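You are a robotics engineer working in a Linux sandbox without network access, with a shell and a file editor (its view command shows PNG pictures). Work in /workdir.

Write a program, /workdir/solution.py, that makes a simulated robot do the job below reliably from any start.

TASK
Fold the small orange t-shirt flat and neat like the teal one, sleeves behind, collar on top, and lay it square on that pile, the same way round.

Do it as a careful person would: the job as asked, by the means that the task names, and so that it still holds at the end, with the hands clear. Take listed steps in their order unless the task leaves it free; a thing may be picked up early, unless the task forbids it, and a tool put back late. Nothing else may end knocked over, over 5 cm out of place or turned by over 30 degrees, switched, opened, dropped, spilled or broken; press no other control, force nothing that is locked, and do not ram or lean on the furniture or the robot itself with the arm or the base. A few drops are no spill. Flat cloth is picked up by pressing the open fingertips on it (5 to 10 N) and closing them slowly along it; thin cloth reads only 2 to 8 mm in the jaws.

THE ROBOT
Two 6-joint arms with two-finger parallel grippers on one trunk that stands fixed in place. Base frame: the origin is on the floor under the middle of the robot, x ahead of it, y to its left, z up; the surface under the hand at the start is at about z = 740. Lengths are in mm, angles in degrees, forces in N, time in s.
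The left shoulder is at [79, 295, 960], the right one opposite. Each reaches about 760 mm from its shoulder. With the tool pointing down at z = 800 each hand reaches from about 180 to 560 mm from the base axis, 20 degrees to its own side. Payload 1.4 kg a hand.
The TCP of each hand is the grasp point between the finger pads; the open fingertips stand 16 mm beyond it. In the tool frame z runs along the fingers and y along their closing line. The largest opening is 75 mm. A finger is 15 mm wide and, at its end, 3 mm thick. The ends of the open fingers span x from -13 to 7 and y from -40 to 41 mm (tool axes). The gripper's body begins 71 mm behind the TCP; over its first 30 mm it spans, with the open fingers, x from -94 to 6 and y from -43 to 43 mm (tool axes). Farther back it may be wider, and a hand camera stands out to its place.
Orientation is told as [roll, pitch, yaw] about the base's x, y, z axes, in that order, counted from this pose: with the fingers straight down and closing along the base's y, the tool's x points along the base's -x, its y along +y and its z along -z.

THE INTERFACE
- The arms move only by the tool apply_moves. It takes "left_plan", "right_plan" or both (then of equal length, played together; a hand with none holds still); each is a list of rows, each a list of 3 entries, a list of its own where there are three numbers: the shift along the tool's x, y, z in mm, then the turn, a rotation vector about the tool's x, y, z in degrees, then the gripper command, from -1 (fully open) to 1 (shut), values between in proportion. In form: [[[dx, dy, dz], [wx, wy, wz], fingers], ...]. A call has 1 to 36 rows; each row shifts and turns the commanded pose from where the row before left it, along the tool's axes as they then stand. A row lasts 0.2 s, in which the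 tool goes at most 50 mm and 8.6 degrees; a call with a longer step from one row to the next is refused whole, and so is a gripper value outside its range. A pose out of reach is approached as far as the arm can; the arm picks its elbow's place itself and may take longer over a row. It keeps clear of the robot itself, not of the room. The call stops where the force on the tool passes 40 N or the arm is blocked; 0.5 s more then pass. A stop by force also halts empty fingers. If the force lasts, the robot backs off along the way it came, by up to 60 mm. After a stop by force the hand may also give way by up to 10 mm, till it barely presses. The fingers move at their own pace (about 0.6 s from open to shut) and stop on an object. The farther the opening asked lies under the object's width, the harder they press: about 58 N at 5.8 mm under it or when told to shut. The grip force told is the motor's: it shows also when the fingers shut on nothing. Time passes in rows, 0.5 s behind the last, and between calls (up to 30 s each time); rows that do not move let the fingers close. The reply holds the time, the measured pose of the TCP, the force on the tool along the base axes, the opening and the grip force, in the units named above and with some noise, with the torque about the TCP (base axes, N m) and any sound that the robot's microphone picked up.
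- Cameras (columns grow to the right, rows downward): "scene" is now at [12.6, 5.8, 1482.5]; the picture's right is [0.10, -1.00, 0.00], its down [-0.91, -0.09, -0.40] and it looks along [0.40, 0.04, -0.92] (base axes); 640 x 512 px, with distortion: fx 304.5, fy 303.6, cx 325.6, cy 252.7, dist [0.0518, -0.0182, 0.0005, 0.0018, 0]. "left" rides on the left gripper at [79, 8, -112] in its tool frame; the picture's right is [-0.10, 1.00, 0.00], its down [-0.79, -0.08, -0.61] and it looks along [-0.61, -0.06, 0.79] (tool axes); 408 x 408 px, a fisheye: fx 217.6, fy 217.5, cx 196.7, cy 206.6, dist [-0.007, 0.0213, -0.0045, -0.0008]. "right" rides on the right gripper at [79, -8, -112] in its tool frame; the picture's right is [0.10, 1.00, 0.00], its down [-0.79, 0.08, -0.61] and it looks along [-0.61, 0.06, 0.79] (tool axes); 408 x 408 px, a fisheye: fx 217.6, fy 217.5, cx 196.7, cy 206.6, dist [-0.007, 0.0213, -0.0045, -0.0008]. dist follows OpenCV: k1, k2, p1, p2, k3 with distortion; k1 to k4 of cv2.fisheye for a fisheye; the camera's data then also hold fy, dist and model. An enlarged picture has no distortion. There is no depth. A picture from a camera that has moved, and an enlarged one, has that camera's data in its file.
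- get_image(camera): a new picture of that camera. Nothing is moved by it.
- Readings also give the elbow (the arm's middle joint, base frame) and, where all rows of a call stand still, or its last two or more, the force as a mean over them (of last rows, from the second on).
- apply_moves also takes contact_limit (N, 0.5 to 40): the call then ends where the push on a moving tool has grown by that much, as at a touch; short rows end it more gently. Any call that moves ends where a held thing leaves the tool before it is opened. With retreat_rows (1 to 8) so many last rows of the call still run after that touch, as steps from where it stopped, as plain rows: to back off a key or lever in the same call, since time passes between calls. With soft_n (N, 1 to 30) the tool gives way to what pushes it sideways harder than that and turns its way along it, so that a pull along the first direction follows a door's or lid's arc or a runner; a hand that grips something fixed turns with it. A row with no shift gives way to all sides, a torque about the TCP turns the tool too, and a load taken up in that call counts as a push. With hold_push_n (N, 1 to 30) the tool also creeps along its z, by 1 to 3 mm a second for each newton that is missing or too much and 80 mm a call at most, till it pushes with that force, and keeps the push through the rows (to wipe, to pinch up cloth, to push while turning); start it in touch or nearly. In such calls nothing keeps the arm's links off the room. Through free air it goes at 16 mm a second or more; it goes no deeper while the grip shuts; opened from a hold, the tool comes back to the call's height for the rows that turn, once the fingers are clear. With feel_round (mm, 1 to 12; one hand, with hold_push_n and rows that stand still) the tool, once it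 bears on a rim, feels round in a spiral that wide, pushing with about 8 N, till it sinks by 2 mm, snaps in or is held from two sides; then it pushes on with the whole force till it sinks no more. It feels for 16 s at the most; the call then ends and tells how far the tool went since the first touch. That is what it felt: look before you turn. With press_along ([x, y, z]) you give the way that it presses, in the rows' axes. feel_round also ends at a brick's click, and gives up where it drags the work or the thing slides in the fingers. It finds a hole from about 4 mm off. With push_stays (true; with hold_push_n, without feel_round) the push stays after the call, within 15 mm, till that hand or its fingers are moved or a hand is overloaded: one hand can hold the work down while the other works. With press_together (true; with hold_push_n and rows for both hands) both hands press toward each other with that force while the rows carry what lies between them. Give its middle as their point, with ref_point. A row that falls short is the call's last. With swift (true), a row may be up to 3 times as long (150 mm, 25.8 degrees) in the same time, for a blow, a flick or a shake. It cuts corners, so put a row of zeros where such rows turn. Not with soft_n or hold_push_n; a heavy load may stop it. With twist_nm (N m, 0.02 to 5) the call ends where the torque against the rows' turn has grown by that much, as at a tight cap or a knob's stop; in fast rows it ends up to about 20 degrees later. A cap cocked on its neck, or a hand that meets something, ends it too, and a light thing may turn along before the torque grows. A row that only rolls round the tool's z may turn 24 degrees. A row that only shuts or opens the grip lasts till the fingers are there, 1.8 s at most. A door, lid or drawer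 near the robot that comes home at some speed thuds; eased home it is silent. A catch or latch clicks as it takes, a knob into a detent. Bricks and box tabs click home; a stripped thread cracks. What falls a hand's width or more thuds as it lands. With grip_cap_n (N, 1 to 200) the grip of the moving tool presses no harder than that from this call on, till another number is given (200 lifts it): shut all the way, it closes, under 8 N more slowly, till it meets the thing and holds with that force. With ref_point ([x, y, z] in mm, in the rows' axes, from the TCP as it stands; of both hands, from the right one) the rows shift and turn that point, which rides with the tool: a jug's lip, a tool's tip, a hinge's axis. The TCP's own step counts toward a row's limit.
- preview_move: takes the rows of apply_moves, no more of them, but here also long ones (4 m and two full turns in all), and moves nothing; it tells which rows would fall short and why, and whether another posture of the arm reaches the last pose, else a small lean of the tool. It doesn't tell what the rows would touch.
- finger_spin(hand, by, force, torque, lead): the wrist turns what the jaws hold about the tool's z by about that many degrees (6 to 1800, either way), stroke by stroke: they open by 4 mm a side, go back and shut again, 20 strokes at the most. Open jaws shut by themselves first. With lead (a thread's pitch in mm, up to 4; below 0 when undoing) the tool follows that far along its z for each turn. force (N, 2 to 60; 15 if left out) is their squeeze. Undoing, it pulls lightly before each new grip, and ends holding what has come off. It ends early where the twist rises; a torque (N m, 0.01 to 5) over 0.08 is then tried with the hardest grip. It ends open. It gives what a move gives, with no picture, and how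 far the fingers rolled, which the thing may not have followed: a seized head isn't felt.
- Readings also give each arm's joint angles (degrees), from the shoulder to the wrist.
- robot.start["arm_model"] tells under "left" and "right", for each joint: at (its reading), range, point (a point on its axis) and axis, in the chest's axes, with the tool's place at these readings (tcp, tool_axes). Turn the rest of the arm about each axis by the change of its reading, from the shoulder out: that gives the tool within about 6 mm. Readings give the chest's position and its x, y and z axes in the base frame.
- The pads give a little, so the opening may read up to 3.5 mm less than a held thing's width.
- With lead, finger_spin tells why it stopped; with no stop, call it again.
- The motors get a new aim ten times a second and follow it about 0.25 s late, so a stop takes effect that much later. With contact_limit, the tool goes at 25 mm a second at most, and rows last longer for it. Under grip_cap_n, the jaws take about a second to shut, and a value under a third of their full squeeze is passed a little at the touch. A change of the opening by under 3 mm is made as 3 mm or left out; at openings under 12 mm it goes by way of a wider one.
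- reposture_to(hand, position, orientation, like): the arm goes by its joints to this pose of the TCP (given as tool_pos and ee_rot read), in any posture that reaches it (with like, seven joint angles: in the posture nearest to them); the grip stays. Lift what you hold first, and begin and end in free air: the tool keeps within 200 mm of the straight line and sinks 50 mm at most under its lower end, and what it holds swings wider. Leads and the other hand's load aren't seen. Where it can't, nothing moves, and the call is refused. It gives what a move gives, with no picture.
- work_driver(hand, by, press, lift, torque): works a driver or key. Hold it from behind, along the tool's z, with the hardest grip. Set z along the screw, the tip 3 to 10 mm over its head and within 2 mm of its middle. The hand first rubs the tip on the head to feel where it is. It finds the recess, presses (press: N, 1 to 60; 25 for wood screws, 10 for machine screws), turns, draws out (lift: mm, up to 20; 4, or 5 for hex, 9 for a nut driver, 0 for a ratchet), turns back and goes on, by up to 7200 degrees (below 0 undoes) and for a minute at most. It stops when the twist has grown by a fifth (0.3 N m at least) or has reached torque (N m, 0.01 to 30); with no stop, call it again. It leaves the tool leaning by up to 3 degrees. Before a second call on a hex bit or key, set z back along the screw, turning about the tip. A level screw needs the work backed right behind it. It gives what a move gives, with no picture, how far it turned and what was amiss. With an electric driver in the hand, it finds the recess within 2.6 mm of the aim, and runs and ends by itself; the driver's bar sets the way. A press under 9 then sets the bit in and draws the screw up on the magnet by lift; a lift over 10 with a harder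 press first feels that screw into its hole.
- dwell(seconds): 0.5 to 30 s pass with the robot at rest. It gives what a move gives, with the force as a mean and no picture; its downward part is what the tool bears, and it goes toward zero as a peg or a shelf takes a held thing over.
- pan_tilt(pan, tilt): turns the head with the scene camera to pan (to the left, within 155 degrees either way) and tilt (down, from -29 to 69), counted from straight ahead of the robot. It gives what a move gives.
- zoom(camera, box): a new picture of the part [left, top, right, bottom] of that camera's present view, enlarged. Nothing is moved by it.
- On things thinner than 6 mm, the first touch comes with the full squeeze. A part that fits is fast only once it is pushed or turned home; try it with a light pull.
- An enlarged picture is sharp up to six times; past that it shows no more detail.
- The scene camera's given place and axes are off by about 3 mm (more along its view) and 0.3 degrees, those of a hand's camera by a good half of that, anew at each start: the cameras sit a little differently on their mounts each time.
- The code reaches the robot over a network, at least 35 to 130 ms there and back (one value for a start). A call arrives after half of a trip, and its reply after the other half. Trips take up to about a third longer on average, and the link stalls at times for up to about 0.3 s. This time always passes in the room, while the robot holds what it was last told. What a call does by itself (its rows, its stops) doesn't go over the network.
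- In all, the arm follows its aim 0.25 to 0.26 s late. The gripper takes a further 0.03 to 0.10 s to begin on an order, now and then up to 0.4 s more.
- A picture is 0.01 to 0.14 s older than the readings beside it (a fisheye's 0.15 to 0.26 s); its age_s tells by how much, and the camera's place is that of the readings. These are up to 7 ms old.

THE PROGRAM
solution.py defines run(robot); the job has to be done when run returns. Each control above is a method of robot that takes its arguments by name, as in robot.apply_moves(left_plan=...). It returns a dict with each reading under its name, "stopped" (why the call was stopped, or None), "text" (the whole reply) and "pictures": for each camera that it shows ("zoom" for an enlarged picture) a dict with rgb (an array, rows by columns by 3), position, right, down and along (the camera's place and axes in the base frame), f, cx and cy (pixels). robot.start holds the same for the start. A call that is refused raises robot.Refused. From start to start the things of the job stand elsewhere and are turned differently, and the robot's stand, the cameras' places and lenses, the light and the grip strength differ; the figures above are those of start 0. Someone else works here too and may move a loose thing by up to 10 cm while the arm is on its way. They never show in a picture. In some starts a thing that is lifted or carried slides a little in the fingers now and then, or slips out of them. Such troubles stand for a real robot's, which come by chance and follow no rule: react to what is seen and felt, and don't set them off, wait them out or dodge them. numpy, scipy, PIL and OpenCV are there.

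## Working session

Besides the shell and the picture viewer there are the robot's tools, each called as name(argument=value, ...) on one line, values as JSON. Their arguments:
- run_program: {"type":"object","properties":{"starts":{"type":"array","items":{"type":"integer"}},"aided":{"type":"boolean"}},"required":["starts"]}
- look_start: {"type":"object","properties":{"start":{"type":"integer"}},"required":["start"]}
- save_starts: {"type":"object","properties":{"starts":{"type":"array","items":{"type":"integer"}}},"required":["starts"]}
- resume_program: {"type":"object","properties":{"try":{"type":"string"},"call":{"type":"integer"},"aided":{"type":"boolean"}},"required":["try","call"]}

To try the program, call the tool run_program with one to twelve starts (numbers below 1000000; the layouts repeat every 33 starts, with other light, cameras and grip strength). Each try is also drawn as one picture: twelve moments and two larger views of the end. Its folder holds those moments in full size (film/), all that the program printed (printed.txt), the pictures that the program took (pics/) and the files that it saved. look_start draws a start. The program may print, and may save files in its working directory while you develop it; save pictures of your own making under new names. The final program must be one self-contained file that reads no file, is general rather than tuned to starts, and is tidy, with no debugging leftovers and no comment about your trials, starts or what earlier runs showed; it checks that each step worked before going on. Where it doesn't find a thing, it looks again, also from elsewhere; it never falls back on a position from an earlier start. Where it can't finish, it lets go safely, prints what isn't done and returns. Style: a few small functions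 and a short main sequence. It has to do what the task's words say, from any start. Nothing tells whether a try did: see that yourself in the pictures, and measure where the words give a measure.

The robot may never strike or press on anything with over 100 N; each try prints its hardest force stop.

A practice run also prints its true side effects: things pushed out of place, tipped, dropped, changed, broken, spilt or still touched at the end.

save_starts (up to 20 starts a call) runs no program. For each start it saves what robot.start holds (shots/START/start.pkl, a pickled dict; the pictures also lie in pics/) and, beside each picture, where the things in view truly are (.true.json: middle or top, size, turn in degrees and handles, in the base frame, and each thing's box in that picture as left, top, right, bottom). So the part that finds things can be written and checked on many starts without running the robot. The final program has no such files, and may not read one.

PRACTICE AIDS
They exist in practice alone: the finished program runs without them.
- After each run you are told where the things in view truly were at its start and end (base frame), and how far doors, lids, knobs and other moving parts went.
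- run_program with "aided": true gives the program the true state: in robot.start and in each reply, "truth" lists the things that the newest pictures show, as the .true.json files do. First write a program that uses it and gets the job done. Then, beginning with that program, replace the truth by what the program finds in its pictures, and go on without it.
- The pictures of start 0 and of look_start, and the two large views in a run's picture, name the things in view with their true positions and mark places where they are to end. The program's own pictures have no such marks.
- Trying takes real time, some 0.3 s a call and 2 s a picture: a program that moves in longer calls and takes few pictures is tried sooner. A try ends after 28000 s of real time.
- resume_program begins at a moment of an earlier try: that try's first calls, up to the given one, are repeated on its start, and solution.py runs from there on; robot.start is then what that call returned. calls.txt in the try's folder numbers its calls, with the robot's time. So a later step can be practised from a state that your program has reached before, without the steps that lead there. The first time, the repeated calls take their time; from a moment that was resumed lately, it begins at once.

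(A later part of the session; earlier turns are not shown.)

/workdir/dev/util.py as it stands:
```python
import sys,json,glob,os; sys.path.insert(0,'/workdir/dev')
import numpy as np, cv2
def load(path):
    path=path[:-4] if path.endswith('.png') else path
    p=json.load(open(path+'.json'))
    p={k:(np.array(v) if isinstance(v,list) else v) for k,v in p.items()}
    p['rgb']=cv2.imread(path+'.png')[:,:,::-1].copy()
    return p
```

```bash
cd /workdir; cat dev/exp_two.py; cat dev/show.py; cat dev/tops.py; cat dev/cmp.py
```

```text
def look_box(arms):
    pile, size = rectangle(find(arms, "teal", 36), 0)
    print("pile", pile.origin.round(), round(pile.angle, 1), size.round())
    return pile, size

def drag_pile(arms, pile, goal, z=42):
    path = []
    for t in np.linspace(0, 1, 6):
        p = pile.origin + t * (goal.origin - pile.origin) + z * UP
        o = tool(pile.angle + t * (goal.angle - pile.angle))
        path.append((p, lean("right", p, o, o[:, 1])))
    arms.approach({"right": path[0]}, 75, 25)
    arms.shift({"right": UP * (path[0][0][2] - 14 - arms.aim["right"][0][2])}, step=10)
    DBG("on pile", cams=["right"])
    arms.move({"right": [(p - 14 * UP, o) for p, o in path[1:]]}, step=15)
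    DBG("dragged", cams=["right"])
    arms.rise(["right"], 150)
    arms.park(["right"])

def carry_axes(hand, p, angle, leans):
    side = 1 if hand == "left" else -1
    options = [(abs(a - leans[hand]) + abs(b) + abs(c), turn(unit(angle - 90), b) @ tool(angle - side * (90 - c), a))
               for a in range(leans[hand] - 12, leans[hand] + 13, 3) for b in range(0, 31, 5) for c in (0, 10, 20)]
    return min(options, key=lambda o: o[0] + 20 * max(0, 4 - margin(hand, p, o[1])))[1]

def carry(arms, box, size, points, pile, psize):
    V = CFG["two"]
    opening = V["opening"]
    local = box.local(points)
    far = edge(local, 0, 1, -70, 70)
    spots = {}
    for hand, side in (("left", 1), ("right", -1)):
        v = edge(local, 1, side, 30, 95)(95) - side * V["inset"]
        spots[hand] = np.array([far(v) + V["out"] - opening / 2, v])
    leans = dict(left=38, right=25)
    poses = {}
    for h, sp in spots.items():
        o = carry_axes(h, box.at(*sp), box.angle, leans)
        poses[h] = (box.at(*sp) + 3 * o[:, 0], o)
    arms.approach(poses, opening, 35)
    arms.shift({h: (p - arms.pose(h)[0]) * [1, 1, 0] for h, (p, _) in poses.items()})
    arms.press(HANDS)
    DBG("pressed", cams=HANDS, zoom=box.origin, half=170)
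    arms.grip(HANDS, 0)
    DBG("shut", cams=HANDS)
    span = (spots["left"][1] - spots["right"][1]) / 2 + V["taut"]
    mid = np.mean(list(spots.values()), 0)
    L = size[0] - 10
    def go(frame, way, leans, **k):
        paths = {}
        for h, side in (("left", 1), ("right", -1)):
            paths[h] = []
            for s, z in way:
                p = frame.at(s, side * span, z)
                o = carry_axes(h, p, frame.angle, leans)
                paths[h].append((p + 3 * o[:, 0], o))
        arms.move(paths, **k)
    start = Frame(box.at(*mid), box.angle)
    H = V["h"]
    go(start, [(0, 20), (-15, 55), (-45, 95), (-(H - 22), H)], leans, step=20)
    DBG("up", zoom=box.origin, half=220, cams=HANDS)
    end = Frame(pile.at(psize[0] / 2 - 12, 0), pile.angle)
    leans = dict(left=48, right=18)
    s0 = end.local(start.at(-(H - 22), 0))[0]
    go(end, [(s0, H)], leans, step=20)
    DBG("across", zoom=end.at(-250, 0), half=220, cams=HANDS)
    way = [(s0 + (V["st"] - s0) * t, H + (V["top"] - H) * min(1, 1.5 * t)) for t in (0.33, 0.67, 1)]
    way += [(V["st"] * (1 - np.sin(t * np.pi / 2)), V["top"] + t * (V["z"] - V["top"])) for t in (0.33, 0.67, 1)]
    for i in range(0, 6, 2):
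        go(end, way[i:i + 2], leans, step=20)
        DBG("lay", zoom=pile.at(-40, 0), half=220)
    DBG("down", cams=HANDS)
    arms.grip(HANDS, 24)
    arms.move({h: [(arms.aim[h][0] + side * 35 * end.v + 12 * end.s + 12 * UP, arms.aim[h][1])] for h, side in (("left", 1), ("right", -1))}, step=12)
    DBG("free", cams=HANDS)
    arms.rise(HANDS, 170)
    arms.park()

def push_back(arms, pile, goal):
    d = pile.local(goal.origin)
    s = np.clip(-d[0] / abs(d[1]) * 95, -70, 70)
    path = []
    for t in np.linspace(0, 1, 6):
        f = Frame(pile.origin + t * (goal.origin - pile.origin), pile.angle + t * (goal.angle - pile.angle))
        p = f.at(s, 100, 12)
        o = max((tool(f.angle - 90, a) for a in range(30, -1, -5)), key=lambda o: min(margin("right", p, o), 4))
        path.append((p + 3 * o[:, 0], o))
    first = (path[0][0] + 35 * pile.v, path[0][1])
    arms.approach({"right": first}, 75, 0)
    DBG("beside", cams=["right"], zoom=pile.origin, half=200)
    arms.move({"right": path}, step=12)
    DBG("pushed", cams=["right"], zoom=goal.origin, half=200)
    arms.shift({"right": 30 * goal.v})
    arms.rise(["right"], 150)
    arms.park(["right"])

def final(arms, pile):
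    points = find(arms, "orange", PILE_HEIGHT + 18)
    box, size = rectangle(points, pile.angle)
    print("final", pile.local(box.origin).round(), round(box.angle - pile.angle, 1), size.round())

def run(robot):
    arms = Arms(robot)
    CFG["two"] = dict(opening=33, out=5, inset=15, taut=3, before=15, round=0.5, z=58, h=130, top=130, st=-35, x=460, y=-222)
    SETUP(arms)
    arms.park()
    home, psize = look_box(arms)
    drag_pile(arms, home, Frame(home.at(-70, 0), home.angle + 25))
    pile, psize = look_box(arms)
    drag_pile(arms, pile, Frame(pile.origin, pile.angle - 25))
    pile, psize = look_box(arms)
    drag_pile(arms, pile, Frame((CFG["two"]["x"] - 20, CFG["two"]["y"] + 6), 0))
    pile, psize = look_box(arms)
    points = find(arms, "orange", 14)
    box, size = rectangle(points, 0)
    print("box", box.origin.round(), box.angle, size)
    carry(arms, box, size, points, pile, psize)
    final(arms, pile)
    drag_pile(arms, pile, Frame(home.at(0, -60), home.angle + 10), 50)
    final(arms, home)
# usage: show.py out size cols run[,run] [expr]: pictures of runs in order
import cv2,glob,numpy as np,os,sys
out,size,cols,runs=sys.argv[1:5]; size=int(size); cols=int(cols); expr=sys.argv[5] if len(sys.argv)>5 else 'A'
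rows=[]
for r in runs.split(','):
    d=sorted(glob.glob(f'/workdir/runs/{r}*'))[0]
    fs=sorted(glob.glob(d+'/pics/*.png'))
    Z=[f for f in fs if 'zoom' in f]; L=[f for f in fs if 'left' in f]; R=[f for f in fs if 'right' in f]; S=[f for f in fs if 'scene' in f]
    A=[f for f in fs if 'scene' not in f]
    t=[]
    for f in eval(expr):
        im=cv2.imread(f)
        if 'right' in f: im=im[30:330,50:350]
        if 'left' in f: im=im[20:310,55:345][::-1,::-1]
        h,w=im.shape[:2]; m=max(h,w); c=np.zeros((m,m,3),np.uint8); c[:h,:w]=im
        im=cv2.resize(c,(size,size),interpolation=cv2.INTER_AREA); cv2.putText(im,f'{r} '+os.path.basename(f)[:-4],(3,14),0,0.45,(255,255,255),1); t.append(im)
    rows+=[t[i:i+cols] for i in range(0,len(t),cols)]
cv2.imwrite(f'/workdir/dev/{out}.png',np.vstack([np.hstack(r+[np.zeros((size,size,3),np.uint8)]*(cols-len(r))) for r in rows]))
# usage: tops.py out run starts first last [size]: top views of the zoom pictures
from util import *
from core import *
out,run=sys.argv[1],sys.argv[2]
starts=sys.argv[3].split(','); sel=sys.argv[4]; size=int(sys.argv[5]) if len(sys.argv)>5 else 300
rows=[]
for s in starts:
    fs=sorted(glob.glob(f'/workdir/runs/{run}_start{s}/pics/*_zoom.png'))
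    fs=eval('fs['+sel+']')
    row=[]
    for f in fs:
        p=load(f)
        d=p['along']; d=d+p['right']*(p['rgb'].shape[1]/2-p['cx'])/p['f']+p['down']*(p['rgb'].shape[0]/2-p['cy'])/p['f']; c=p['position']+d*(745-p['position'][2])/d[2]
        o=outline(p,'orange',c,330,5,2.0)
        half=250
        if o is not None:
            c=(o.max(0)+o.min(0))/2; half=max(np.ptp(o,axis=0).max()/2+20,150)
        im=top_view(p,c,half,8,2*half/size)[::-1,::-1,::-1][:size,:size].clip(0,255).astype(np.uint8).copy()
        cv2.putText(im,s+' '+os.path.basename(f)[:3],(3,14),0,0.45,(255,255,255),1,cv2.LINE_AA)
        row.append(im)
    rows.append(row)
cols=int(sys.argv[6]) if len(sys.argv)>6 else None
if cols:
    t=sum(rows,[]); rows=[t[i:i+cols] for i in range(0,len(t),cols)]
n=max(map(len,rows))
cv2.imwrite(f'/workdir/dev/{out}.png',np.vstack([np.hstack(r+[np.zeros((size,size,3),np.uint8)]*(n-len(r))) for r in rows]))
# usage: cmp.py out file:height:angle ... : rectified views with a 20 mm grid, turned so that s is up
import sys
from util import *
from core import *
ims=[]
for a in sys.argv[2:]:
    f,h,ang=a.split(':'); h=float(h); ang=float(ang)
    f=glob.glob('/workdir/runs/'+f+'*.png')[0]
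    p=load(f)
    d=p['along']+p['right']*(p['rgb'].shape[1]/2-p['cx'])/p['f']+p['down']*(p['rgb'].shape[0]/2-p['cy'])/p['f']; c=p['position']+d*(740+h-p['position'][2])/d[2]
    im=top_view(p,c,200,h,0.7)[::-1,::-1,::-1].clip(0,255).astype(np.uint8).copy()
    n=im.shape[0]
    im=cv2.warpAffine(im,cv2.getRotationMatrix2D((n/2,n/2),-ang,1),(n,n))
    m=int(50/0.7); im=im[m:-m,m:-m].copy(); n=im.shape[0]
    for k in np.arange(-140,141,20):
        for j in np.arange(-140,141,20): cv2.circle(im,(int(n/2+k/0.7),int(n/2+j/0.7)),1,(255,0,0),-1)
    cv2.putText(im,a,(3,14),0,0.45,(0,0,0),1,cv2.LINE_AA); ims.append(im)
cols=4
ims+= [np.zeros_like(ims[0])]*(-len(ims)%cols)
cv2.imwrite(f'/workdir/dev/{sys.argv[1]}.png',np.vstack([np.hstack(ims[i:i+cols]) for i in range(0,len(ims),cols)]))
```

```bash
cd /workdir; for s in 16 18 21 24 25 32; do echo "=== $s"; cut -c1-230 runs/039_start$s/log.txt; done
```

```text
=== 16
{'collar': {'inset': -6, 'taut': 5, 'rise': 1.0, 'round': 1.25}}
slide t=15/36 | l [335 188 744] e[ 4 -1  9] F[1 1 8] w0.0 | r [529  -8 742] e[ 3  4 13] F[2 1 2] w0.0
slid t=19/83 | l [598 210 743] e[0 3 9] F[-3  0  2] w0.0 | r [398  11 744] e[19  8 15] F[4 2 4] w0.0
gap 2.8752625164481693
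turned frame [ 500. -135.] 91.6 v+ [164. 165.] v- [-165. -163.] ext [   3. -257.] [447. 256.]
pressed {'right': [-5.0, 1.0], 'left': [-9.0, -4.0]} t=35/126 | l [267 191 740] e[ 1 -1 10] F[-2  0 13] w33.2 | r [ 362 -125  740] e[ 2  3 13] F[-2  0  7] w32.9
pressed {'right': [-5.0, 1.0], 'left': [-5.0, 0.0]} t=38/157 | l [260 187 740] e[ 3 -2 10] F[-1  0 12] w32.9 | r [ 359 -123  739] e[ 3  3 13] F[-2 -1  8] w32.9
pressed {'right': [-5.0, 2.0], 'left': [-1.0, -1.0]} t=42/184 | l [255 188 740] e[ 3  0 10] F[-1  0 11] w32.9 | r [ 353 -124  739] e[ 2  1 13] F[-1  0  8] w32.9
lifted [-13.7   0. ] t=46/240 | l [251 191 757] e[-1  3 -1] F[ 2 -1 -2] w1.8 | r [ 348 -130  751] e[-2 -5 -7] F[ 0  1 -1] w3.1
over t=49/268 | l [496 195 759] e[-3 -1  5] F[-3  1  0] w1.8 | r [ 426 -123  757] e[-2 -1  3] F[-1 -1  1] w3.1
near frame [ 462. -139.] 90.3 v+ [84. 76.] v- [-164. -156.] ext [  -2. -247.] [446.  83.]
slide t=65/327 | l [434 201 743] e[4 0 9] F[0 2 3] w0.0 | r [434 -66 744] e[ 2  3 11] F[-1 -1  2] w0.0
slid t=68/349 | l [303 202 743] e[25 -7 10] F[ 3  1 10] w0.0 | r [300 -63 744] e[16 10 10] F[4 1 6] w0.0
slid frame [ 329. -138.] 90.1 v+ [86. 77.] v- [-165. -157.] ext [  -2. -248.] [447.  86.]
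pressed {'right': [13.0, 0.0], 'left': [22.0, -1.0]} t=83/392 | l [543 194 745] e[ 5  0 18] F[-4  0  5] w32.9 | r [ 472 -119  740] e[ 0  4 17] F[-1  0  6] w32.9
pressed {'right': [-2.0, -2.0], 'left': [-1.0, 2.0]} t=87/424 | l [567 192 745] e[ 6 -1 19] F[1 1 7] w32.9 | r [ 486 -119  740] e[ 1  4 17] F[-2 -1  7] w32.9
lifted [-4.5 -0.9] t=91/461 | l [555 192 748] e[ -6  -1 -10] F[-1  0  0] w3.5 | r [ 479 -123  748] e[ -6   0 -10] F[ 1  1 -1] w3.5
over t=94/485 | l [360 189 764] e[ 4 -2  6] F[ 0 -1  2] w3.5 | r [ 412 -121  755] e[ 1 -1  1] F[1 0 0] w3.5
strip frame [ 347. -142.] 87.7 v+ [89. 81.] v- [-87. -85.] ext [  0. -87.] [445.  89.]
slide t=111/529 | l [365 237 745] e[ 3 -1 10] F[-1  1  6] w0.0 | r [350 -88 740] e[0 5 8] F[-1  0  4] w0.0
slid t=116/566 | l [609  -2 753] e[15  4 17] F[2 0 4] w0.0 | r [270  10 744] e[ 6 -1 12] F[ 0 -3  5] w0.0
radial frame [217.  -1.] 0.4 v+ [86. 81.] v- [-84. -85.] ext [  1. -86.] [445.  86.]
pressed {'left': [-8.0, 3.0], 'right': [-9.0, -4.0]} t=132/602 | l [639  75 755] e[ 8  0 21] F[-2  1  3] w32.9 | r [641 -71 747] e[ 5  3 21] F[-2 -2  2] w32.9
pressed {'left': [-2.0, 1.0], 'right': [1.0, -0.0]} t=135/625 | l [633  77 755] e[11 -2 20] F[0 0 2] w32.9 | r [631 -74 748] e[ 4  3 19] F[ 0 -1  2] w32.9
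blind t=135/625 | l [633  77 755] e[11 -2 20] F[0 0 2] w32.9 | r [631 -74 748] e[ 4  3 19] F[ 0 -1  2] w32.9
lifted [-4.5 -0.9] t=139/659 | l [628  76 757] e[ 5 -3 -1] F[0 0 0] w2.8 | r [623 -74 749] e[-4  4 -9] F[ 1  2 -1] w2.8
over t=143/694 | l [276  60 773] e[ 7 -9  8] F[-1  1  4] w2.4 | r [271 -66 770] e[1 4 6] F[1 1 1] w2.8
teal [ 427. -290.  740.] 10.7 [219. 186.]
slide t=160/736 | r [ 429 -289  781] e[1 1 9] F[-1 -1  1] w74.9
slid t=162/740 | r [ 455 -226  780] e[-5 -5  9] F[-1 -2  2] w74.9
teal [ 442. -241.  740.] 2.9 [219. 184.]
slide t=175/754 | r [ 443 -239  780] e[ 1  3 10] F[-1 -1  3] w74.9
slid t=177/757 | r [ 453 -229  779] e[-8 -6  8] F[-2 -2  4] w74.9
teal [ 445. -236.  740.] 2.3 [219. 184.]
packet [321. -11. 740.] 1.6 [225. 214.]
pressed {'left': [-4.0, 3.0], 'right': [-3.0, -3.0]} t=192/790 | l [421  74 755] e[ 9 -4 17] F[-2  1  5] w32.5 | r [422 -82 746] e[ 0  3 16] F[ 0 -1  8] w32.5
pressed {'left': [2.0, 2.0], 'right': [0.0, 0.0]} t=195/817 | l [416  74 753] e[ 7 -6 16] F[-1  2  8] w32.5 | r [419 -84 746] e[ 0  3 15] F[-2 -2  8] w32.5
blind t=195/817 | l [416  74 753] e[ 7 -6 16] F[-1  2  8] w32.5 | r [419 -84 746] e[ 0  3 15] F[-2 -2  8] w32.5
lifted [-4.5 -0.9] t=199/853 | l [410  76 755] e[ 2 -5 -3] F[ 1 -1 -1] w3.1 | r [415 -86 755] e[-5  1 -3] F[ 2  2 -2] w4.5
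across t=205/888 | l [ 319 -159  873] e[2 0 6] F[-1  2  0] w3.1 | r [ 318 -319  869] e[-5  6  0] F[-1  1  0] w4.5
down t=209/921 | l [ 540 -153  808] e[ 1 -4 12] F[ 2 -1  0] w3.1 | r [ 544 -314  804] e[-1  2  7] F[-1  0  0] w4.5
LAID [-2. -9.] 0.6 [229. 223.] [-116. -119.] [112. 103.]
orange [ 444. -246.  740.] 2.9 [230. 224.]
slide t=225/953 | r [ 446 -248  807] e[ 1 -2  8] F[0 0 2] w74.9
slid t=227/968 | r [ 426 -289  797] e[-1  2 -2] F[ 4  1 -1] w74.9
orange [ 439. -246.  740.] 2.7 [228. 226.]
slide t=240/1001 | r [ 440 -245  803] e[1 1 8] F[1 0 1] w74.9
slid t=242/1017 | r [ 426 -290  795] e[-3  4  0] F[1 0 0] w74.9
orange [ 430. -247.  740.] 2.9 [247. 226.]
slide t=254/1053 | r [ 428 -246  801] e[-1  2  6] F[-1  0  0] w74.9
slid t=256/1067 | r [ 425 -290  797] e[-6  2  3] F[-2  0  0] w74.9
orange [ 428. -248.  740.] 2.9 [249. 225.]
HOME [ 9. 41.] -7.8 [249. 225.]
=== 18
{'collar': {'inset': -6, 'taut': 5}}
slide t=15/30 | l [332 231 741] e[2 0 7] F[-1  1  5] w0.0 | r [541  49 744] e[ 1  4 12] F[-1 -2  2] w0.0
slid t=20/72 | l [604 211 743] e[0 3 9] F[-5  1  0] w0.0 | r [392  24 743] e[16  7 11] F[3 1 5] w0.0
gap 2.3412705162264205
turned frame [ 499. -115.] 92.0 v+ [166. 166.] v- [-166. -163.] ext [  -0. -260.] [448. 257.]
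pressed {'right': [1.0, -10.0], 'left': [-1.0, -2.0]} t=35/113 | l [262 207 742] e[ 1 -4 11] F[-2 -1 16] w33.2 | r [ 360 -108  742] e[ 0  3 14] F[-1  0  7] w33.0
pressed {'right': [-2.0, -3.0]} t=39/152 | l [262 207 742] e[ 0 -4 11] F[-2 -1 14] w33.2 | r [ 364 -117  742] e[ 3  4 14] F[-2  0  7] w33.2
pressed {'right': [0.0, 1.0]} t=42/190 | l [262 207 742] e[ 1 -4 11] F[-3 -1 14] w33.2 | r [ 361 -121  742] e[ 2  3 13] F[-1 -1  7] w33.0
lifted [-0.7 -6.2] t=46/238 | l [259 212 756] e[-2  1 -2] F[-2  0  0] w1.6 | r [ 355 -127  752] e[-4 -3 -6] F[ 0  1 -1] w3.2
over t=49/280 | l [503 216 757] e[-5  0  3] F[-2  1  0] w1.6 | r [ 436 -119  758] e[-1  0  4] F[-2  0  1] w3.2
near frame [ 484. -127.] 91.9 v+ [84. 85.] v- [-164. -162.] ext [  -1. -257.] [447.  86.]
slide t=70/357 | l [446 212 744] e[ 3  0 10] F[0 1 3] w0.0 | r [454 -55 745] e[ 2  3 11] F[-2 -2  3] w0.0
slid t=73/381 | l [306 207 743] e[32 -9 10] F[ 4 -1 10] w0.0 | r [302 -55 744] e[17  9 10] F[3 1 6] w0.0
slid frame [ 328. -131.] 90.2 v+ [83. 83.] v- [-165. -162.] ext [  -1. -256.] [447.  84.]
pressed {'right': [1.0, -4.0], 'left': [-3.0, -5.0]} t=88/430 | l [550 198 741] e[ 3  0 18] F[-3  1  6] w33.0 | r [ 468 -116  742] e[ 3  4 17] F[-1  0  6] w33.0
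pressed {'right': [-3.0, -1.0], 'left': [-1.0, -1.0]} t=93/467 | l [548 194 741] e[ 4  0 18] F[-1  1  6] w33.2 | r [ 470 -121  742] e[ 3  3 17] F[-1  0  7] w33.0
lifted [-1.5 -8.9] t=96/498 | l [536 194 744] e[ -8   1 -14] F[ 3  0 -2] w3.2 | r [ 461 -127  748] e[ -6  -3 -10] F[ 1  1 -1] w3.4
over t=99/519 | l [313 191 762] e[ 3 -2  4] F[0 0 2] w3.2 | r [ 403 -121  754] e[3 0 0] F[1 1 0] w3.6
strip frame [ 333. -140.] 88.6 v+ [83. 85.] v- [-81. -86.] ext [  1. -85.] [445.  86.]
slide t=121/585 | l [346 240 744] e[ 4 -1  9] F[0 2 6] w0.0 | r [337 -88 742] e[ 3  2 10] F[0 1 5] w0.0
slid t=125/618 | l [608  -4 749] e[12  2 14] F[ 3 -1  4] w0.0 | r [270  10 743] e[ 7 -1 11] F[ 2 -1  5] w0.0
radial frame [223.   4.] 0.2 v+ [86. 84.] v- [-89. -81.] ext [  3. -88.] [447.  86.]
pressed {'left': [-10.0, 3.0], 'right': [-9.0, -3.0]} t=142/665 | l [646  77 745] e[ 6 -2 21] F[-4  2  3] w33.0 | r [646 -68 746] e[ 9  4 21] F[0 0 3] w33.0
pressed {'left': [-1.0, 0.0], 'right': [0.0, -0.0]} t=146/691 | l [638  80 746] e[ 8 -2 21] F[-3  1  3] w33.0 | r [637 -71 745] e[ 9  4 21] F[-2 -1  4] w33.0
blind t=146/691 | l [638  80 746] e[ 8 -2 21] F[-3  1  3] w33.0 | r [637 -71 745] e[ 9  4 21] F[-2 -1  4] w33.0
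lifted [-1.5 -8.9] t=150/719 | l [629  81 747] e[ -1  -1 -11] F[ 0 -1  1] w1.0 | r [626 -72 749] e[-2  3 -9] F[ 4  1 -2] w1.6
  stopped: stopped in row 4 (right hand): the held thing left the tool; the commanded pose is now the measured one []
over t=152/729 | l [615  79 800] e[0 0 0] F[0 1 0] w0.8 | r [611 -72 795] e[0 0 0] F[-1  0  0] w0.0
teal [ 352. -296.  740.] -11.4 [219. 183.]
slide t=167/749 | r [ 357 -296  781] e[5 0 7] F[0 1 2] w74.6
slid t=169/752 | r [ 456 -228  780] e[-2 -5  6] F[-3 -1  2] w74.4
teal [ 404. -261.  740.] -6.9 [219. 183.]
slide t=182/764 | r [ 410 -260  778] e[6 2 8] F[-2 -1  3] w74.4
slid t=184/767 | r [ 456 -228  777] e[-7 -6  7] F[-5 -2  2] w74.4
teal [ 443. -233.  740.] -6.9 [220. 182.]
packet [456.   9. 740.] 3.0 [437. 177.]
pressed {'left': [-10.0, 3.0], 'right': [-8.0, -2.0]} t=199/792 | l [655  87 751] e[ 9  0 21] F[-1  2  2] w32.8 | r [664 -50 751] e[10  1 21] F[-4 -2  3] w32.6
pressed {'left': [1.0, 1.0], 'right': [-1.0, -1.0]} t=203/815 | l [644  89 751] e[ 8 -1 21] F[-1  1  3] w32.8 | r [656 -51 753] e[11  2 22] F[0 0 2] w32.8
blind t=203/815 | l [644  89 751] e[ 8 -1 21] F[-1  1  3] w32.8 | r [656 -51 753] e[11  2 22] F[0 0 2] w32.8
lifted [-1.5 -8.9] t=210/853 | l [634  92 748] e[ -2   1 -10] F[ 2  0 -2] w0.0 | r [644 -53 745] e[ -1   0 -13] F[-2 -1  0] w0.0
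packet [459.  13. 740.] 2.6 [430. 174.]
pressed {'left': [-8.0, 2.0], 'right': [-7.0, -2.0]} t=228/880 | l [652  88 751] e[ 8 -1 21] F[-6  2  4] w33.0 | r [658 -49 753] e[10  2 22] F[0 0 3] w33.0
pressed {'left': [1.0, 1.0], 'right': [1.0, 1.0]} t=232/896 | l [643  89 751] e[ 7 -2 20] F[-3  1  4] w33.0 | r [649 -52 752] e[ 9  1 21] F[-2 -1  2] w33.0
blind t=232/896 | l [643  89 751] e[ 7 -2 20] F[-3  1  4] w33.0 | r [649 -52 752] e[ 9  1 21] F[-2 -1  2] w33.0
lifted [-1.5 -8.9] t=238/927 | l [633  93 747] e[ -3   2 -11] F[-1  0  0] w0.0 | r [637 -56 747] e[ -3  -3 -11] F[ 3  2 -1] w0.0
packet [462.  13. 740.] 2.3 [430. 174.]
pressed {'left': [-5.0, 1.0], 'right': [-10.0, -3.0]} t=256/954 | l [646  90 750] e[ 7 -1 21] F[-4  0  2] w33.0 | r [656 -49 753] e[12  2 21] F[1 1 2] w33.0
pressed {'left': [-0.0, 0.0], 'right': [1.0, -1.0]} t=260/970 | l [641  90 750] e[ 8 -1 21] F[-2  1  2] w33.0 | r [645 -51 752] e[11  2 20] F[-2 -1  2] w33.0
blind t=260/970 | l [641  90 750] e[ 8 -1 21] F[-2  1  2] w33.0 | r [645 -51 752] e[11  2 20] F[-2 -1  2] w33.0
lifted [-1.5 -8.9] t=263/990 | l [631  93 747] e[ -2   2 -11] F[ 3 -1  1] w0.0 | r [633 -55 746] e[  0  -2 -12] F[ 2  2 -1] w0.0
=== 21
{}
slide t=14/27 | l [287 175 741] e[2 2 8] F[-1  2  8] w0.0 | r [504  -1 745] e[ 2  3 11] F[0 0 1] w0.0
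slid t=18/73 | l [611 180 746] e[ 3  3 13] F[-5  2  2] w0.0 | r [385   4 744] e[12  5 10] F[4 1 4] w0.0
gap 2.9090309194246387
turned frame [ 513. -142.] 94.9 v+ [163. 168.] v- [-170. -162.] ext [  -1. -258.] [449. 258.]
pressed {'right': [-2.0, 0.0], 'left': [-8.0, -13.0]} t=34/110 | l [260 172 739] e[ 0 -3 10] F[-1 -1 12] w32.8 | r [ 377 -144  742] e[ 1  5 13] F[-1  0  5] w33.0
pressed {'left': [-5.0, -4.0]} t=37/138 | l [254 162 739] e[ 2  0 10] F[-1  1 10] w32.8 | r [ 377 -144  742] e[ 1  5 13] F[0 1 7] w33.0
pressed {'left': [-2.0, 1.0]} t=40/169 | l [250 157 739] e[ 3 -1 11] F[-2  0 12] w32.8 | r [ 377 -144  742] e[ 1  5 13] F[0 1 6] w33.0
lifted [-6.2 -6.6] t=44/225 | l [247 160 755] e[-1  2 -3] F[ 1 -1 -2] w2.0 | r [ 372 -149  755] e[-5  0 -3] F[ 0  1 -2] w3.6
over t=47/272 | l [500 177 758] e[ 1 -2  4] F[-2  1  1] w2.0 | r [ 446 -137  759] e[-1  1  5] F[-2 -1  1] w3.6
near frame [ 493. -151.] 95.6 v+ [83. 87.] v- [-166. -161.] ext [  -2. -255.] [448.  86.]
slide t=63/326 | l [434 184 742] e[4 0 8] F[0 1 2] w0.0 | r [458 -83 745] e[ 2  2 11] F[-3  0  3] w0.0
slid t=66/346 | l [302 184 741] e[17 -4  8] F[4 0 6] w0.0 | r [301 -81 744] e[20 13 10] F[3 1 6] w0.0
slid frame [ 330. -153.] 90.3 v+ [85. 84.] v- [-166. -161.] ext [  -4. -253.] [450.  85.]
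pressed {'right': [6.0, 4.0], 'left': [4.0, 0.0]} t=81/386 | l [551 177 744] e[ 6  0 18] F[0 2 7] w32.8 | r [ 471 -139  742] e[ 2  3 17] F[-3 -1  6] w33.0
pressed {'right': [-3.0, 1.0], 'left': [3.0, 1.0]} t=84/411 | l [554 177 745] e[ 5  0 17] F[-3  0  3] w32.8 | r [ 479 -135  742] e[ 4  2 14] F[-1  1  5] w33.0
lifted [-2.9 -5.5] t=88/442 | l [544 178 749] e[-5  1 -9] F[-1  0 -1] w0.6 | r [ 469 -140  748] e[ -6  -2 -10] F[-1  0 -2] w3.6
=== 24
{'collar': {'rise': 1.0, 'round': 1.25}, 'firm': 0.5}
slide t=14/30 | l [377  62 742] e[ 1 -2  9] F[1 1 3] w0.0 | r [ 589 -121  748] e[ 3  1 13] F[2 0 4] w0.0
slid t=18/71 | l [604 167 745] e[ 3  3 12] F[ 0 -1  4] w0.0 | r [391 -23 743] e[13  2  9] F[4 1 4] w0.0
gap 3.0464371879767245
turned frame [ 515. -160.] 94.3 v+ [167. 164.] v- [-163. -164.] ext [   4. -259.] [447. 255.]
pressed {'right': [-5.0, -3.0], 'left': [-10.0, -9.0]} t=33/114 | l [267 153 741] e[ 4 -2 11] F[-2  0 12] w32.9 | r [ 373 -155  744] e[ 3  3 14] F[-2 -1  7] w32.9
pressed {'right': [0.0, 1.0], 'left': [-3.0, 0.0]} t=37/149 | l [257 144 741] e[ 4 -1 11] F[-1  0 11] w33.0 | r [ 368 -160  744] e[ 3  2 14] F[-1  0  8] w32.9
lifted [-9.3 -5.4] t=40/196 | l [254 148 755] e[ 0  3 -3] F[ 2 -1 -1] w2.5 | r [ 362 -165  754] e[-3 -4 -4] F[0 1 0] w3.6
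over t=44/230 | l [501 161 761] e[ 1 -1  7] F[ 1 -1  1] w2.5 | r [ 445 -155  757] e[-1 -1  3] F[-1  0  1] w3.6
near frame [ 489. -168.] 94.0 v+ [82. 86.] v- [-165. -160.] ext [  -1. -254.] [446.  85.]
slide t=64/307 | l [440 169 744] e[5 0 9] F[0 0 1] w0.0 | r [456 -98 745] e[ 2  3 11] F[-2 -1  4] w0.0
slid t=67/327 | l [299 163 743] e[16 -5  8] F[ 3 -1  6] w0.0 | r [ 302 -103  744] e[18 10 10] F[2 1 8] w0.0
slid frame [ 333. -176.] 91.3 v+ [84. 83.] v- [-165. -158.] ext [  -2. -251.] [447.  84.]
pressed {'right': [3.0, 2.0], 'left': [5.0, -2.0]} t=82/366 | l [546 156 742] e[ 4  2 18] F[-1  1  4] w33.0 | r [ 473 -155  745] e[ 3  2 17] F[-3  0  4] w32.9
pressed {'right': [-4.0, -1.0], 'left': [-1.0, -1.0]} t=86/401 | l [551 154 743] e[ 5  1 18] F[-2  0  4] w33.0 | r [ 476 -154  744] e[ 3  1 17] F[-2  0  6] w33.0
pressed {'right': [2.0, 1.0]} t=90/430 | l [551 154 743] e[ 5  1 18] F[-2  0  5] w33.0 | r [ 473 -155  744] e[ 4  2 15] F[-2 -1  4] w32.9
lifted [-7.3 -6.2] t=94/459 | l [542 155 751] e[-5  2 -7] F[-3  1  0] w3.0 | r [ 465 -160  749] e[-4 -4 -9] F[ 1  1 -1] w3.1
over t=97/481 | l [332 148 763] e[ 4 -1  5] F[0 0 0] w3.0 | r [ 400 -157  755] e[ 2 -1  1] F[1 1 0] w3.1
  !! margin left [268. 147. 758.] 221.0 [ 14. 143.  23.   0. 119.]
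strip frame [ 344. -180.] 89.5 v+ [83. 88.] v- [-75. -90.] ext [ -2. -87.] [443.  87.]
slide t=114/534 | l [350 201 743] e[3 1 9] F[0 1 5] w0.0 | r [ 347 -126  743] e[ 3  3 10] F[-1  0  6] w0.0
slid t=118/564 | l [610  -3 754] e[18  2 19] F[ 4 -2  3] w0.0 | r [270   9 744] e[ 5  0 10] F[ 1 -1  4] w0.0
radial frame [223.  -3.] 1.2 v+ [83. 85.] v- [-82. -87.] ext [  1. -87.] [446.  85.]
pressed {'left': [-6.0, 2.0], 'right': [-7.0, -3.0]} t=134/601 | l [642  76 752] e[ 9  0 21] F[-2  1  4] w33.0 | r [646 -63 753] e[10  3 21] F[1 0 4] w33.0
pressed {'left': [-1.0, 1.0], 'right': [1.0, 0.0]} t=137/625 | l [637  77 752] e[10 -1 21] F[1 1 3] w33.0 | r [638 -66 754] e[ 9  3 22] F[0 0 2] w33.0
blind t=137/625 | l [637  77 752] e[10 -1 21] F[1 1 3] w33.0 | r [638 -66 754] e[ 9  3 22] F[0 0 2] w33.0
lifted [-7.3 -6.2] t=141/653 | l [630  77 754] e[ 3 -1 -4] F[2 0 0] w2.6 | r [633 -66 755] e[ 4  3 -3] F[3 2 0] w2.8
over t=146/686 | l [279  67 770] e[3 1 6] F[1 0 1] w2.4 | r [281 -68 769] e[3 1 5] F[ 0 -1  1] w2.6
teal [ 426. -555.  740.] -5.2 [220. 188.]
slide t=164/740 | r [ 428 -557  789] e[ 2 -2  9] F[-1  0  1] w75.0
slid t=169/744 | r [ 456 -229  783] e[ 0 -3  3] F[-2 -1  0] w75.0
teal [ 438. -400.  740.] 0.8 [218. 186.]
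slide t=180/754 | r [ 440 -402  786] e[ 2 -2  6] F[ 1 -1  0] w75.0
slid t=183/757 | r [ 455 -229  783] e[ 0 -4  3] F[-3  0  1] w75.0
teal [ 437. -389.  740.] 2.7 [220. 186.]
slide t=194/767 | r [ 438 -390  786] e[ 2 -2  6] F[0 1 1] w75.0
slid t=196/769 | r [ 455 -228  784] e[-1  0  4] F[-4  0  0] w75.0
teal [ 437. -388.  740.] 2.8 [220. 186.]
packet [341.  -4. 740.] 2.0 [220. 184.]
pressed {'left': [-3.0, 5.0], 'right': [-4.0, -3.0]} t=211/805 | l [432  71 746] e[ 7 -3 16] F[-2  2  6] w32.6 | r [438 -75 747] e[ 4  2 16] F[-1 -1  6] w32.2
pressed {'left': [1.0, 1.0], 'right': [1.0, 1.0]} t=215/829 | l [428  75 746] e[ 6 -4 15] F[-2  1  5] w32.6 | r [433 -78 747] e[ 3  2 16] F[-1 -1  6] w32.2
blind t=215/829 | l [428  75 746] e[ 6 -4 15] F[-2  1  5] w32.6 | r [433 -78 747] e[ 3  2 16] F[-1 -1  6] w32.2
lifted [-7.3 -6.2] t=219/857 | l [418  78 753] e[-4  0 -5] F[ 1 -1 -1] w2.0 | r [426 -80 752] e[-4  0 -6] F[ 1 -1  0] w5.2
across t=226/900 | l [ 311 -314  876] e[0 1 8] F[-3  6 -1] w2.0 | r [ 316 -473  868] e[-2  0 -1] F[0 0 0] w5.0
  !! margin left [ 531. -305.  795.] 514.0 [ 91.  24.  -8.  -2. -30.]
down t=230/927 | l [ 527 -309  806] e[-5 -4 10] F[-4  6  2] w2.0 | r [ 538 -466  804] e[ 0 -2  6] F[ 0 -2  1] w5.2
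  !! margin left [ 531. -305.  795.] 514.0 [ 91.  24.  -8.  -2. -30.]
  !! margin right [ 552. -498.  809.] 526.0 [ 78.  14.  93.  11. 115.]
  stopped: None ['right hand out of reach, approached as far as the arm can: row 3 (row 3: joint 4 at its end (1 is at the shoulder); short by 6.0 mm and 0.0 degrees)']
  stopped: None ['right hand out of reach, approached as far as the arm can: row 23 (row 23: joint 4 at its end (1 is at the shoulder); short by 20.0 mm and 8.0 degrees)']
LAID [ -1. -22.] 4.2 [232. 201.] [-122. -123.] [114.  78.]
orange [ 438. -412.  740.] 6.9 [233. 202.]
slide t=246/969 | r [ 439 -417  808] e[ 1 -5  6] F[0 0 1] w74.9
slid t=248/982 | r [ 425 -557  806] e[-3 -3  4] F[-4  3 -1] w74.9
orange [ 438. -412.  740.] 6.8 [233. 201.]
slide t=258/996 | r [ 439 -414  809] e[ 2 -2  7] F[-1  0  0] w74.9
slid t=261/1009 | r [ 426 -557  807] e[-3 -4  5] F[-2  1 -1] w74.9
orange [ 438. -412.  740.] 6.8 [233. 201.]
slide t=270/1021 | r [ 439 -415  809] e[ 1 -3  7] F[0 0 0] w74.9
slid t=273/1034 | r [ 426 -557  807] e[-3 -3  5] F[-4  4  0] w74.9
orange [ 438. -412.  740.] 6.8 [233. 201.]
HOME [ -1. 144.] 12.0 [233. 201.]
=== 25
{'collar': {'inset': -6, 'taut': 5, 'rise': 1.0, 'round': 1.25}, 'firm': 0.5}
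slide t=13/34 | l [409  54 740] e[ 4 -3 11] F[-1 -1  3] w0.0 | r [ 594 -152  748] e[ 5  3 14] F[2 2 5] w0.0
slid t=17/75 | l [591 175 742] e[  3 -10  13] F[ 0 -2  5] w0.0 | r [404 -36 744] e[13  2  9] F[2 1 4] w0.0
gap 3.4684112486160816
turned frame [ 510. -183.] 92.5 v+ [166. 161.] v- [-163. -161.] ext [   3. -256.] [448. 253.]
pressed {'right': [1.0, 9.0], 'left': [2.0, 8.0]} t=32/113 | l [275 134 744] e[ 3 -1 13] F[-1  2 11] w33.1 | r [ 369 -174  743] e[ 2  6 13] F[-2  0  8] w32.9
pressed {'right': [2.0, 5.0], 'left': [0.0, 4.0]} t=36/138 | l [277 140 743] e[ 3 -3 12] F[-1  0 11] w33.1 | r [ 371 -169  743] e[ 3  2 13] F[-1  0  8] w32.9
pressed {'right': [1.0, 2.0], 'left': [-1.0, 2.0]} t=39/167 | l [277 144 743] e[ 2 -2 12] F[-2  0 11] w33.1 | r [ 373 -165  743] e[ 4  0 13] F[-3 -1  9] w32.9
lifted [ 2.7 11.6] t=43/214 | l [274 150 756] e[-1  3 -2] F[ 1  0 -1] w2.6 | r [ 369 -166  753] e[-1 -1 -5] F[ 2  1 -2] w3.6
over t=46/245 | l [509 154 757] e[-6 -1  3] F[-4  1  0] w2.6 | r [ 451 -162  758] e[0 0 4] F[-2  0  1] w3.6
near frame [ 498. -171.] 92.2 v+ [82. 85.] v- [-165. -159.] ext [  -1. -254.] [445.  84.]
slide t=66/333 | l [458 167 744] e[ 3  0 11] F[-1  1  3] w0.0 | r [ 467 -101  747] e[ 2  1 11] F[-1 -1  2] w0.0
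slid t=69/357 | l [306 162 743] e[ 27 -11  10] F[ 2 -1  7] w0.0 | r [ 302 -104  744] e[11  4  9] F[2 0 6] w0.0
slid frame [ 336. -179.] 91.6 v+ [84. 82.] v- [-165. -160.] ext [  -1. -252.] [447.  85.]
pressed {'right': [5.0, -6.0], 'left': [-2.0, -14.0]} t=84/396 | l [549 154 738] e[ 5  1 18] F[-2  0  4] w33.1 | r [ 477 -156  743] e[ 3  1 17] F[-2  0  7] w32.9
pressed {'right': [-1.0, -5.0], 'left': [2.0, 1.0]} t=89/429 | l [545 140 738] e[ 3  1 19] F[-3  1  3] w33.1 | r [ 484 -159  742] e[ 4  4 17] F[0 1 5] w32.9
pressed {'right': [-2.0, 0.0]} t=92/460 | l [545 140 738] e[ 3  1 19] F[-2  1  4] w33.1 | r [ 482 -166  743] e[ 4  3 14] F[-2  0  5] w32.9
lifted [4.2 6.6] t=96/489 | l [534 142 747] e[ -8   3 -11] F[ 2 -1 -1] w1.9 | r [ 476 -169  751] e[-3  0 -7] F[ 3  2 -1] w3.6
over t=99/509 | l [321 132 763] e[ 4 -2  5] F[0 0 1] w1.9 | r [ 412 -168  754] e[3 0 0] F[1 0 0] w3.6
  !! margin left [257. 132. 758.] 218.0 [ 13. 144.  23.   0. 124.]
  stopped: None ['left hand out of reach, approached as far as the arm can: row 2 (row 2: joint 6 at its end (1 is at the shoulder); short by 16.0 mm and 0.0 degrees)']
strip frame [ 355. -189.] 92.0 v+ [89. 87.] v- [-88. -87.] ext [  1. -89.] [445.  89.]
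slide t=115/555 | l [345 186 742] e[ 4 -5  8] F[-1  1  4] w0.0 | r [ 353 -135  743] e[1 4 8] F[0 0 3] w0.0
slid t=120/589 | l [604  -5 747] e[ 5 -4 13] F[ 2 -1  1] w0.0 | r [267   9 745] e[-1 -2 11] F[ 0 -2  3] w0.0
radial frame [215. -21.] 16.7 v+ [86. 91.] v- [-91. -85.] ext [  2. -94.] [440.  90.]
pressed {'left': [-5.0, 1.0], 'right': [-7.0, -4.0]} t=137/634 | l [594 172 742] e[ 7 -3 18] F[-1  1  2] w33.1 | r [646  16 761] e[ 5  2 23] F[-3 -1  1] w33.1
pressed {'left': [-2.0, 1.0], 'right': [-1.0, -1.0]} t=141/664 | l [591 172 742] e[ 9 -4 18] F[ 0 -1  3] w33.1 | r [639  13 761] e[ 6  3 23] F[0 0 2] w33.1
blind t=141/664 | l [591 172 742] e[ 9 -4 18] F[ 0 -1  3] w33.1 | r [639  13 761] e[ 6  3 23] F[0 0 2] w33.1
lifted [4.2 6.6] t=147/716 | l [578 173 748] e[ -5  -3 -10] F[-1  0 -1] w0.7 | r [636  14 763] e[3 4 5] F[2 1 0] w2.2
radial frame [219. -15.] 15.6 v+ [87. 91.] v- [-92. -84.] ext [  3. -96.] [442.  90.]
pressed {'left': [-5.0, 1.0], 'right': [-6.0, -4.0]} t=165/760 | l [598 169 741] e[ 9 -2 18] F[-2  1  3] w32.9 | r [643  18 762] e[ 5  3 24] F[-4 -1  2] w33.1
pressed {'left': [-1.0, 0.0], 'right': [0.0, 1.0]} t=169/779 | l [594 171 741] e[10 -3 18] F[-2  0  4] w32.9 | r [637  13 761] e[ 5  3 23] F[-2 -1  2] w33.1
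blind t=169/779 | l [594 171 741] e[10 -3 18] F[-2  0  4] w32.9 | r [637  13 761] e[ 5  3 23] F[-2 -1  2] w33.1
lifted [4.2 6.6] t=176/821 | l [581 172 750] e[-4 -1 -8] F[ 0 -2 -2] w0.0 | r [634  14 764] e[1 3 6] F[ 2  1 -1] w2.9
radial frame [224.  -5.] 14.3 v+ [87. 91.] v- [-92. -85.] ext [  4. -98.] [443.  91.]
pressed {'left': [1.0, 0.0], 'right': [-5.0, -4.0]} t=193/860 | l [600 166 743] e[ 6 -1 15] F[0 1 1] w33.1 | r [644  20 762] e[ 4  5 24] F[-1  0  1] w32.9
pressed {'right': [2.0, 0.0]} t=195/874 | l [599 166 743] e[ 6 -1 14] F[0 0 1] w33.1 | r [637  16 761] e[ 2  5 23] F[-5 -3  4] w32.9
blind t=195/874 | l [599 166 743] e[ 6 -1 14] F[0 0 1] w33.1 | r [637  16 761] e[ 2  5 23] F[-5 -3  4] w32.9
lifted [4.2 6.6] t=199/898 | l [590 166 751] e[-3 -2 -7] F[ 1 -1 -2] w1.9 | r [636  16 764] e[1 5 6] F[1 1 0] w2.9
over t=204/927 | l [274  71 769] e[ 2 -5  5] F[-1  1  2] w1.9 | r [307 -59 775] e[ 1  3 10] F[0 1 1] w2.9
teal [ 557. -472.  740.] 18.9 [218. 192.]
slide t=218/958 | r [ 558 -473  790] e[ 1 -1 10] F[-1  0  0] w74.9
slid t=222/961 | r [ 460 -227  787] e[-1 -1  7] F[-2  0  0] w74.9
teal [ 552. -465.  740.] 18.3 [219. 192.]
slide t=233/972 | r [ 552 -466  791] e[-1 -1 11] F[2 0 1] w74.9
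slid t=237/975 | r [ 457 -229  784] e[-4 -3  4] F[-2  0  0] w74.9
teal [ 537. -437.  740.] 17.3 [219. 191.]
slide t=248/987 | r [ 538 -437  791] e[ 1  0 11] F[-2  0  1] w74.9
slid t=251/991 | r [ 453 -228  779] e[-3  1 -1] F[ 0 -1 -1] w74.9
teal [ 532. -427.  740.] 16.9 [219. 190.]
packet [343.  10. 740.] 20.4 [229. 223.]
pressed {'left': [-3.0, 4.0], 'right': [-2.0, 0.0]} t=266/1019 | l [408 115 743] e[ 8 -5 13] F[-1  0  2] w32.9 | r [450 -35 748] e[ 3  3 15] F[-1  0  3] w32.9
pressed {'left': [-0.0, 3.0]} t=271/1046 | l [406 116 739] e[ 8 -8 14] F[-2  0  4] w32.9 | r [450 -35 748] e[ 3  3 15] F[0 0 2] w32.9
blind t=271/1046 | l [406 116 739] e[ 8 -8 14] F[-2  0  4] w32.9 | r [450 -35 748] e[ 3  3 15] F[0 0 2] w32.9
lifted [4.2 6.6] t=275/1079 | l [395 121 757] e[-3 -3 -1] F[ 0 -1 -2] w1.9 | r [443 -39 756] e[-4  0 -2] F[ 0  0 -1] w5.5
  !! margin left [ 393. -384.  868.] 531.0 [ 86.  14.  12.  19. -24.]
  stopped: None ['left hand out of reach, approached as far as the arm can: row 25 (row 25: the arm is stretched; short by 19.0 mm and 1.0 degrees)']
across t=283/1136 | l [ 390 -363  856] e[0 0 0] F[ 1 -1  0] w1.9 | r [ 439 -540  874] e[0 0 0] F[1 0 0] w5.5
  !! margin left [ 602. -321.  795.] 578.0 [ 95.  14.  -2.  11. -26.]
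  stopped: None ['left hand out of reach, approached as far as the arm can: row 1 (row 1: the arm is stretched; short by 11.0 mm and 0.0 degrees)']
down t=284/1146 | l [ 396 -369  888] e[0 0 0] F[0 2 1] w1.9 | r [ 448 -538  873] e[0 0 0] F[-3  2 -1] w5.5
  !! margin left [ 396. -369.  888.] 516.0 [ 82.  19.  10.  18. -24.]
  !! margin right [ 469. -568.  885.] 499.0 [ 54.  44.  86.   6. 118.]
  !! margin right [ 469. -568.  910.] 394.0 [ 23.  94.  40.   5. 118.]
LAID [-130.   34.] -34.7 [241. 216.] [-234.  -95.] [-49. 176.]
orange [ 399. -435.  740.] -18.1 [243. 216.]
slide t=300/1179 | r [ 406 -437  796] e[ 7 -2  3] F[ 0 -1  2] w74.9
slid t=303/1194 | r [ 562 -475  797] e[ 3 -6  4] F[-4  1  0] w74.9
orange [ 411. -441.  740.] -11.1 [245. 219.]
slide t=315/1216 | r [ 418 -445  795] e[ 7 -4  4] F[0 0 1] w74.9
slid t=318/1234 | r [ 572 -481  804] e[  2 -11  14] F[-6  2  3] w74.9
orange [ 472. -475.  740.] 0.9 [257. 217.]
slide t=328/1254 | r [ 477 -480  808] e[ 5 -4  6] F[ 3 -1  1] w74.9
slid t=331/1265 | r [ 559 -473  803] e[ 1 -5  1] F[-2  1  0] w74.9
orange [ 472. -475.  740.] 1.0 [258. 216.]
HOME [-81.  25.] -17.9 [258. 216.]
=== 32
{'collar': {'inset': -6, 'taut': 5}, 'firm': 0.5}
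slide t=14/35 | l [321  46 742] e[ 2 -3 10] F[0 1 3] w0.0 | r [ 513 -154  741] e[ 3  2 12] F[1 1 4] w0.0
slid t=18/72 | l [595 174 749] e[ 1 -2 18] F[ 3 -2  6] w0.0 | r [403 -34 744] e[15 -1 15] F[3 1 7] w0.0
gap 3.308414423999599
turned frame [ 506. -170.] 95.4 v+ [167. 165.] v- [-163. -166.] ext [   5. -259.] [446. 257.]
pressed {'right': [3.0, -5.0], 'left': [-1.0, -26.0]} t=34/131 | l [252 135 744] e[ 2 -3 12] F[-2 -1 13] w32.9 | r [ 365 -168  739] e[ 4  2 14] F[-1 -1 10] w32.9
pressed {'right': [0.0, -2.0], 'left': [-1.0, -1.0]} t=38/173 | l [252 109 744] e[ 3 -3 13] F[-1  0 10] w32.9 | r [ 366 -172  739] e[ 3  2 14] F[-2  0  9] w33.1
lifted [  0.9 -16.6] t=42/215 | l [249 115 755] e[ 0  3 -3] F[ 2  0 -1] w1.8 | r [ 360 -178  753] e[-4 -3 -5] F[ 0  1 -2] w3.7
over t=45/245 | l [496 133 759] e[-1  1  5] F[-1  1  0] w1.8 | r [ 446 -165  758] e[1 0 4] F[-3 -1  2] w3.7
near frame [ 484. -194.] 93.7 v+ [79. 87.] v- [-162. -163.] ext [  -2. -256.] [448.  86.]
slide t=61/298 | l [437 141 744] e[ 4 -3 10] F[0 0 3] w0.0 | r [ 453 -122  746] e[ 3  4 11] F[-1  0  2] w0.0
slid t=64/318 | l [303 163 743] e[ 20 -11   9] F[ 3 -2  8] w0.0 | r [ 303 -102  745] e[18  8 10] F[4 1 6] w0.0
slid frame [ 333. -175.] 90.8 v+ [81. 85.] v- [-164. -162.] ext [  -3. -255.] [449.  85.]
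pressed {'right': [5.0, 10.0], 'left': [3.0, 9.0]} t=79/366 | l [552 156 743] e[ 5 -2 18] F[-2  1  5] w32.9 | r [ 472 -159  741] e[ 3  3 17] F[0 0 4] w32.9
pressed {'right': [-2.0, 4.0], 'left': [-1.0, 2.0]} t=84/397 | l [555 164 743] e[ 5 -3 18] F[-2  0  4] w32.9 | r [ 477 -152  741] e[ 3  1 17] F[0 0 4] w32.9
pressed {'right': [-3.0, -1.0]} t=88/432 | l [555 164 743] e[ 5 -3 18] F[-1  1  4] w32.9 | r [ 476 -148  741] e[ 4  1 17] F[-2 -1  5] w32.9
lifted [  1.8 -11.6] t=95/486 | l [544 167 748] e[ -6   0 -10] F[ 0  0 -1] w0.5 | r [ 468 -153  750] e[-4 -4 -8] F[ 2  1 -1] w3.7
```

```bash
cd /workdir/dev; python3 tops.py a 039 0,2,5,6,11,14 ":" 150 ; ls ../runs/039_start2; ls ../runs/039_start2/pics | head -80 | tr '\n' ' '
```

```text
calls.txt
film
film.png
log.txt
pics
printed.txt
solution.py
000_left.json 000_left.png 000_right.json 000_right.png 000_scene.json 000_scene.png 004_scene.json 004_scene.png 005_zoom.json 005_zoom.png 006_scene.json 006_scene.png 007_zoom.json 007_zoom.png 020_scene.json 020_scene.png 021_zoom.json 021_zoom.png 028_right.json 028_right.png 029_left.json 029_left.png 035_right.json 035_right.png 036_left.json 036_left.png 041_left.json 041_left.png 052_scene.json 052_scene.png 053_zoom.json 053_zoom.png 066_scene.json 066_scene.png 067_zoom.json 067_zoom.png 074_right.json 074_right.png 075_left.json 075_left.png 082_right.json 082_right.png 083_left.json 083_left.png 090_right.json 090_right.png 101_scene.json 101_scene.png 102_zoom.json 102_zoom.png 115_scene.json 115_scene.png 116_zoom.json 116_zoom.png 128_left.json 128_left.png 129_right.json 129_right.png 134_zoom.json 134_zoom.png 140_scene.json 140_scene.png 141_zoom.json 141_zoom.png 142_scene.json 142_scene.png 143_zoom.json 143_zoom.png 155_scene.json 155_scene.png 156_zoom.json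 156_zoom.png 168_scene.json 168_scene.png 169_zoom.json 169_zoom.png 170_scene.json 170_scene.png 171_zoom.json 171_zoom.png 
```

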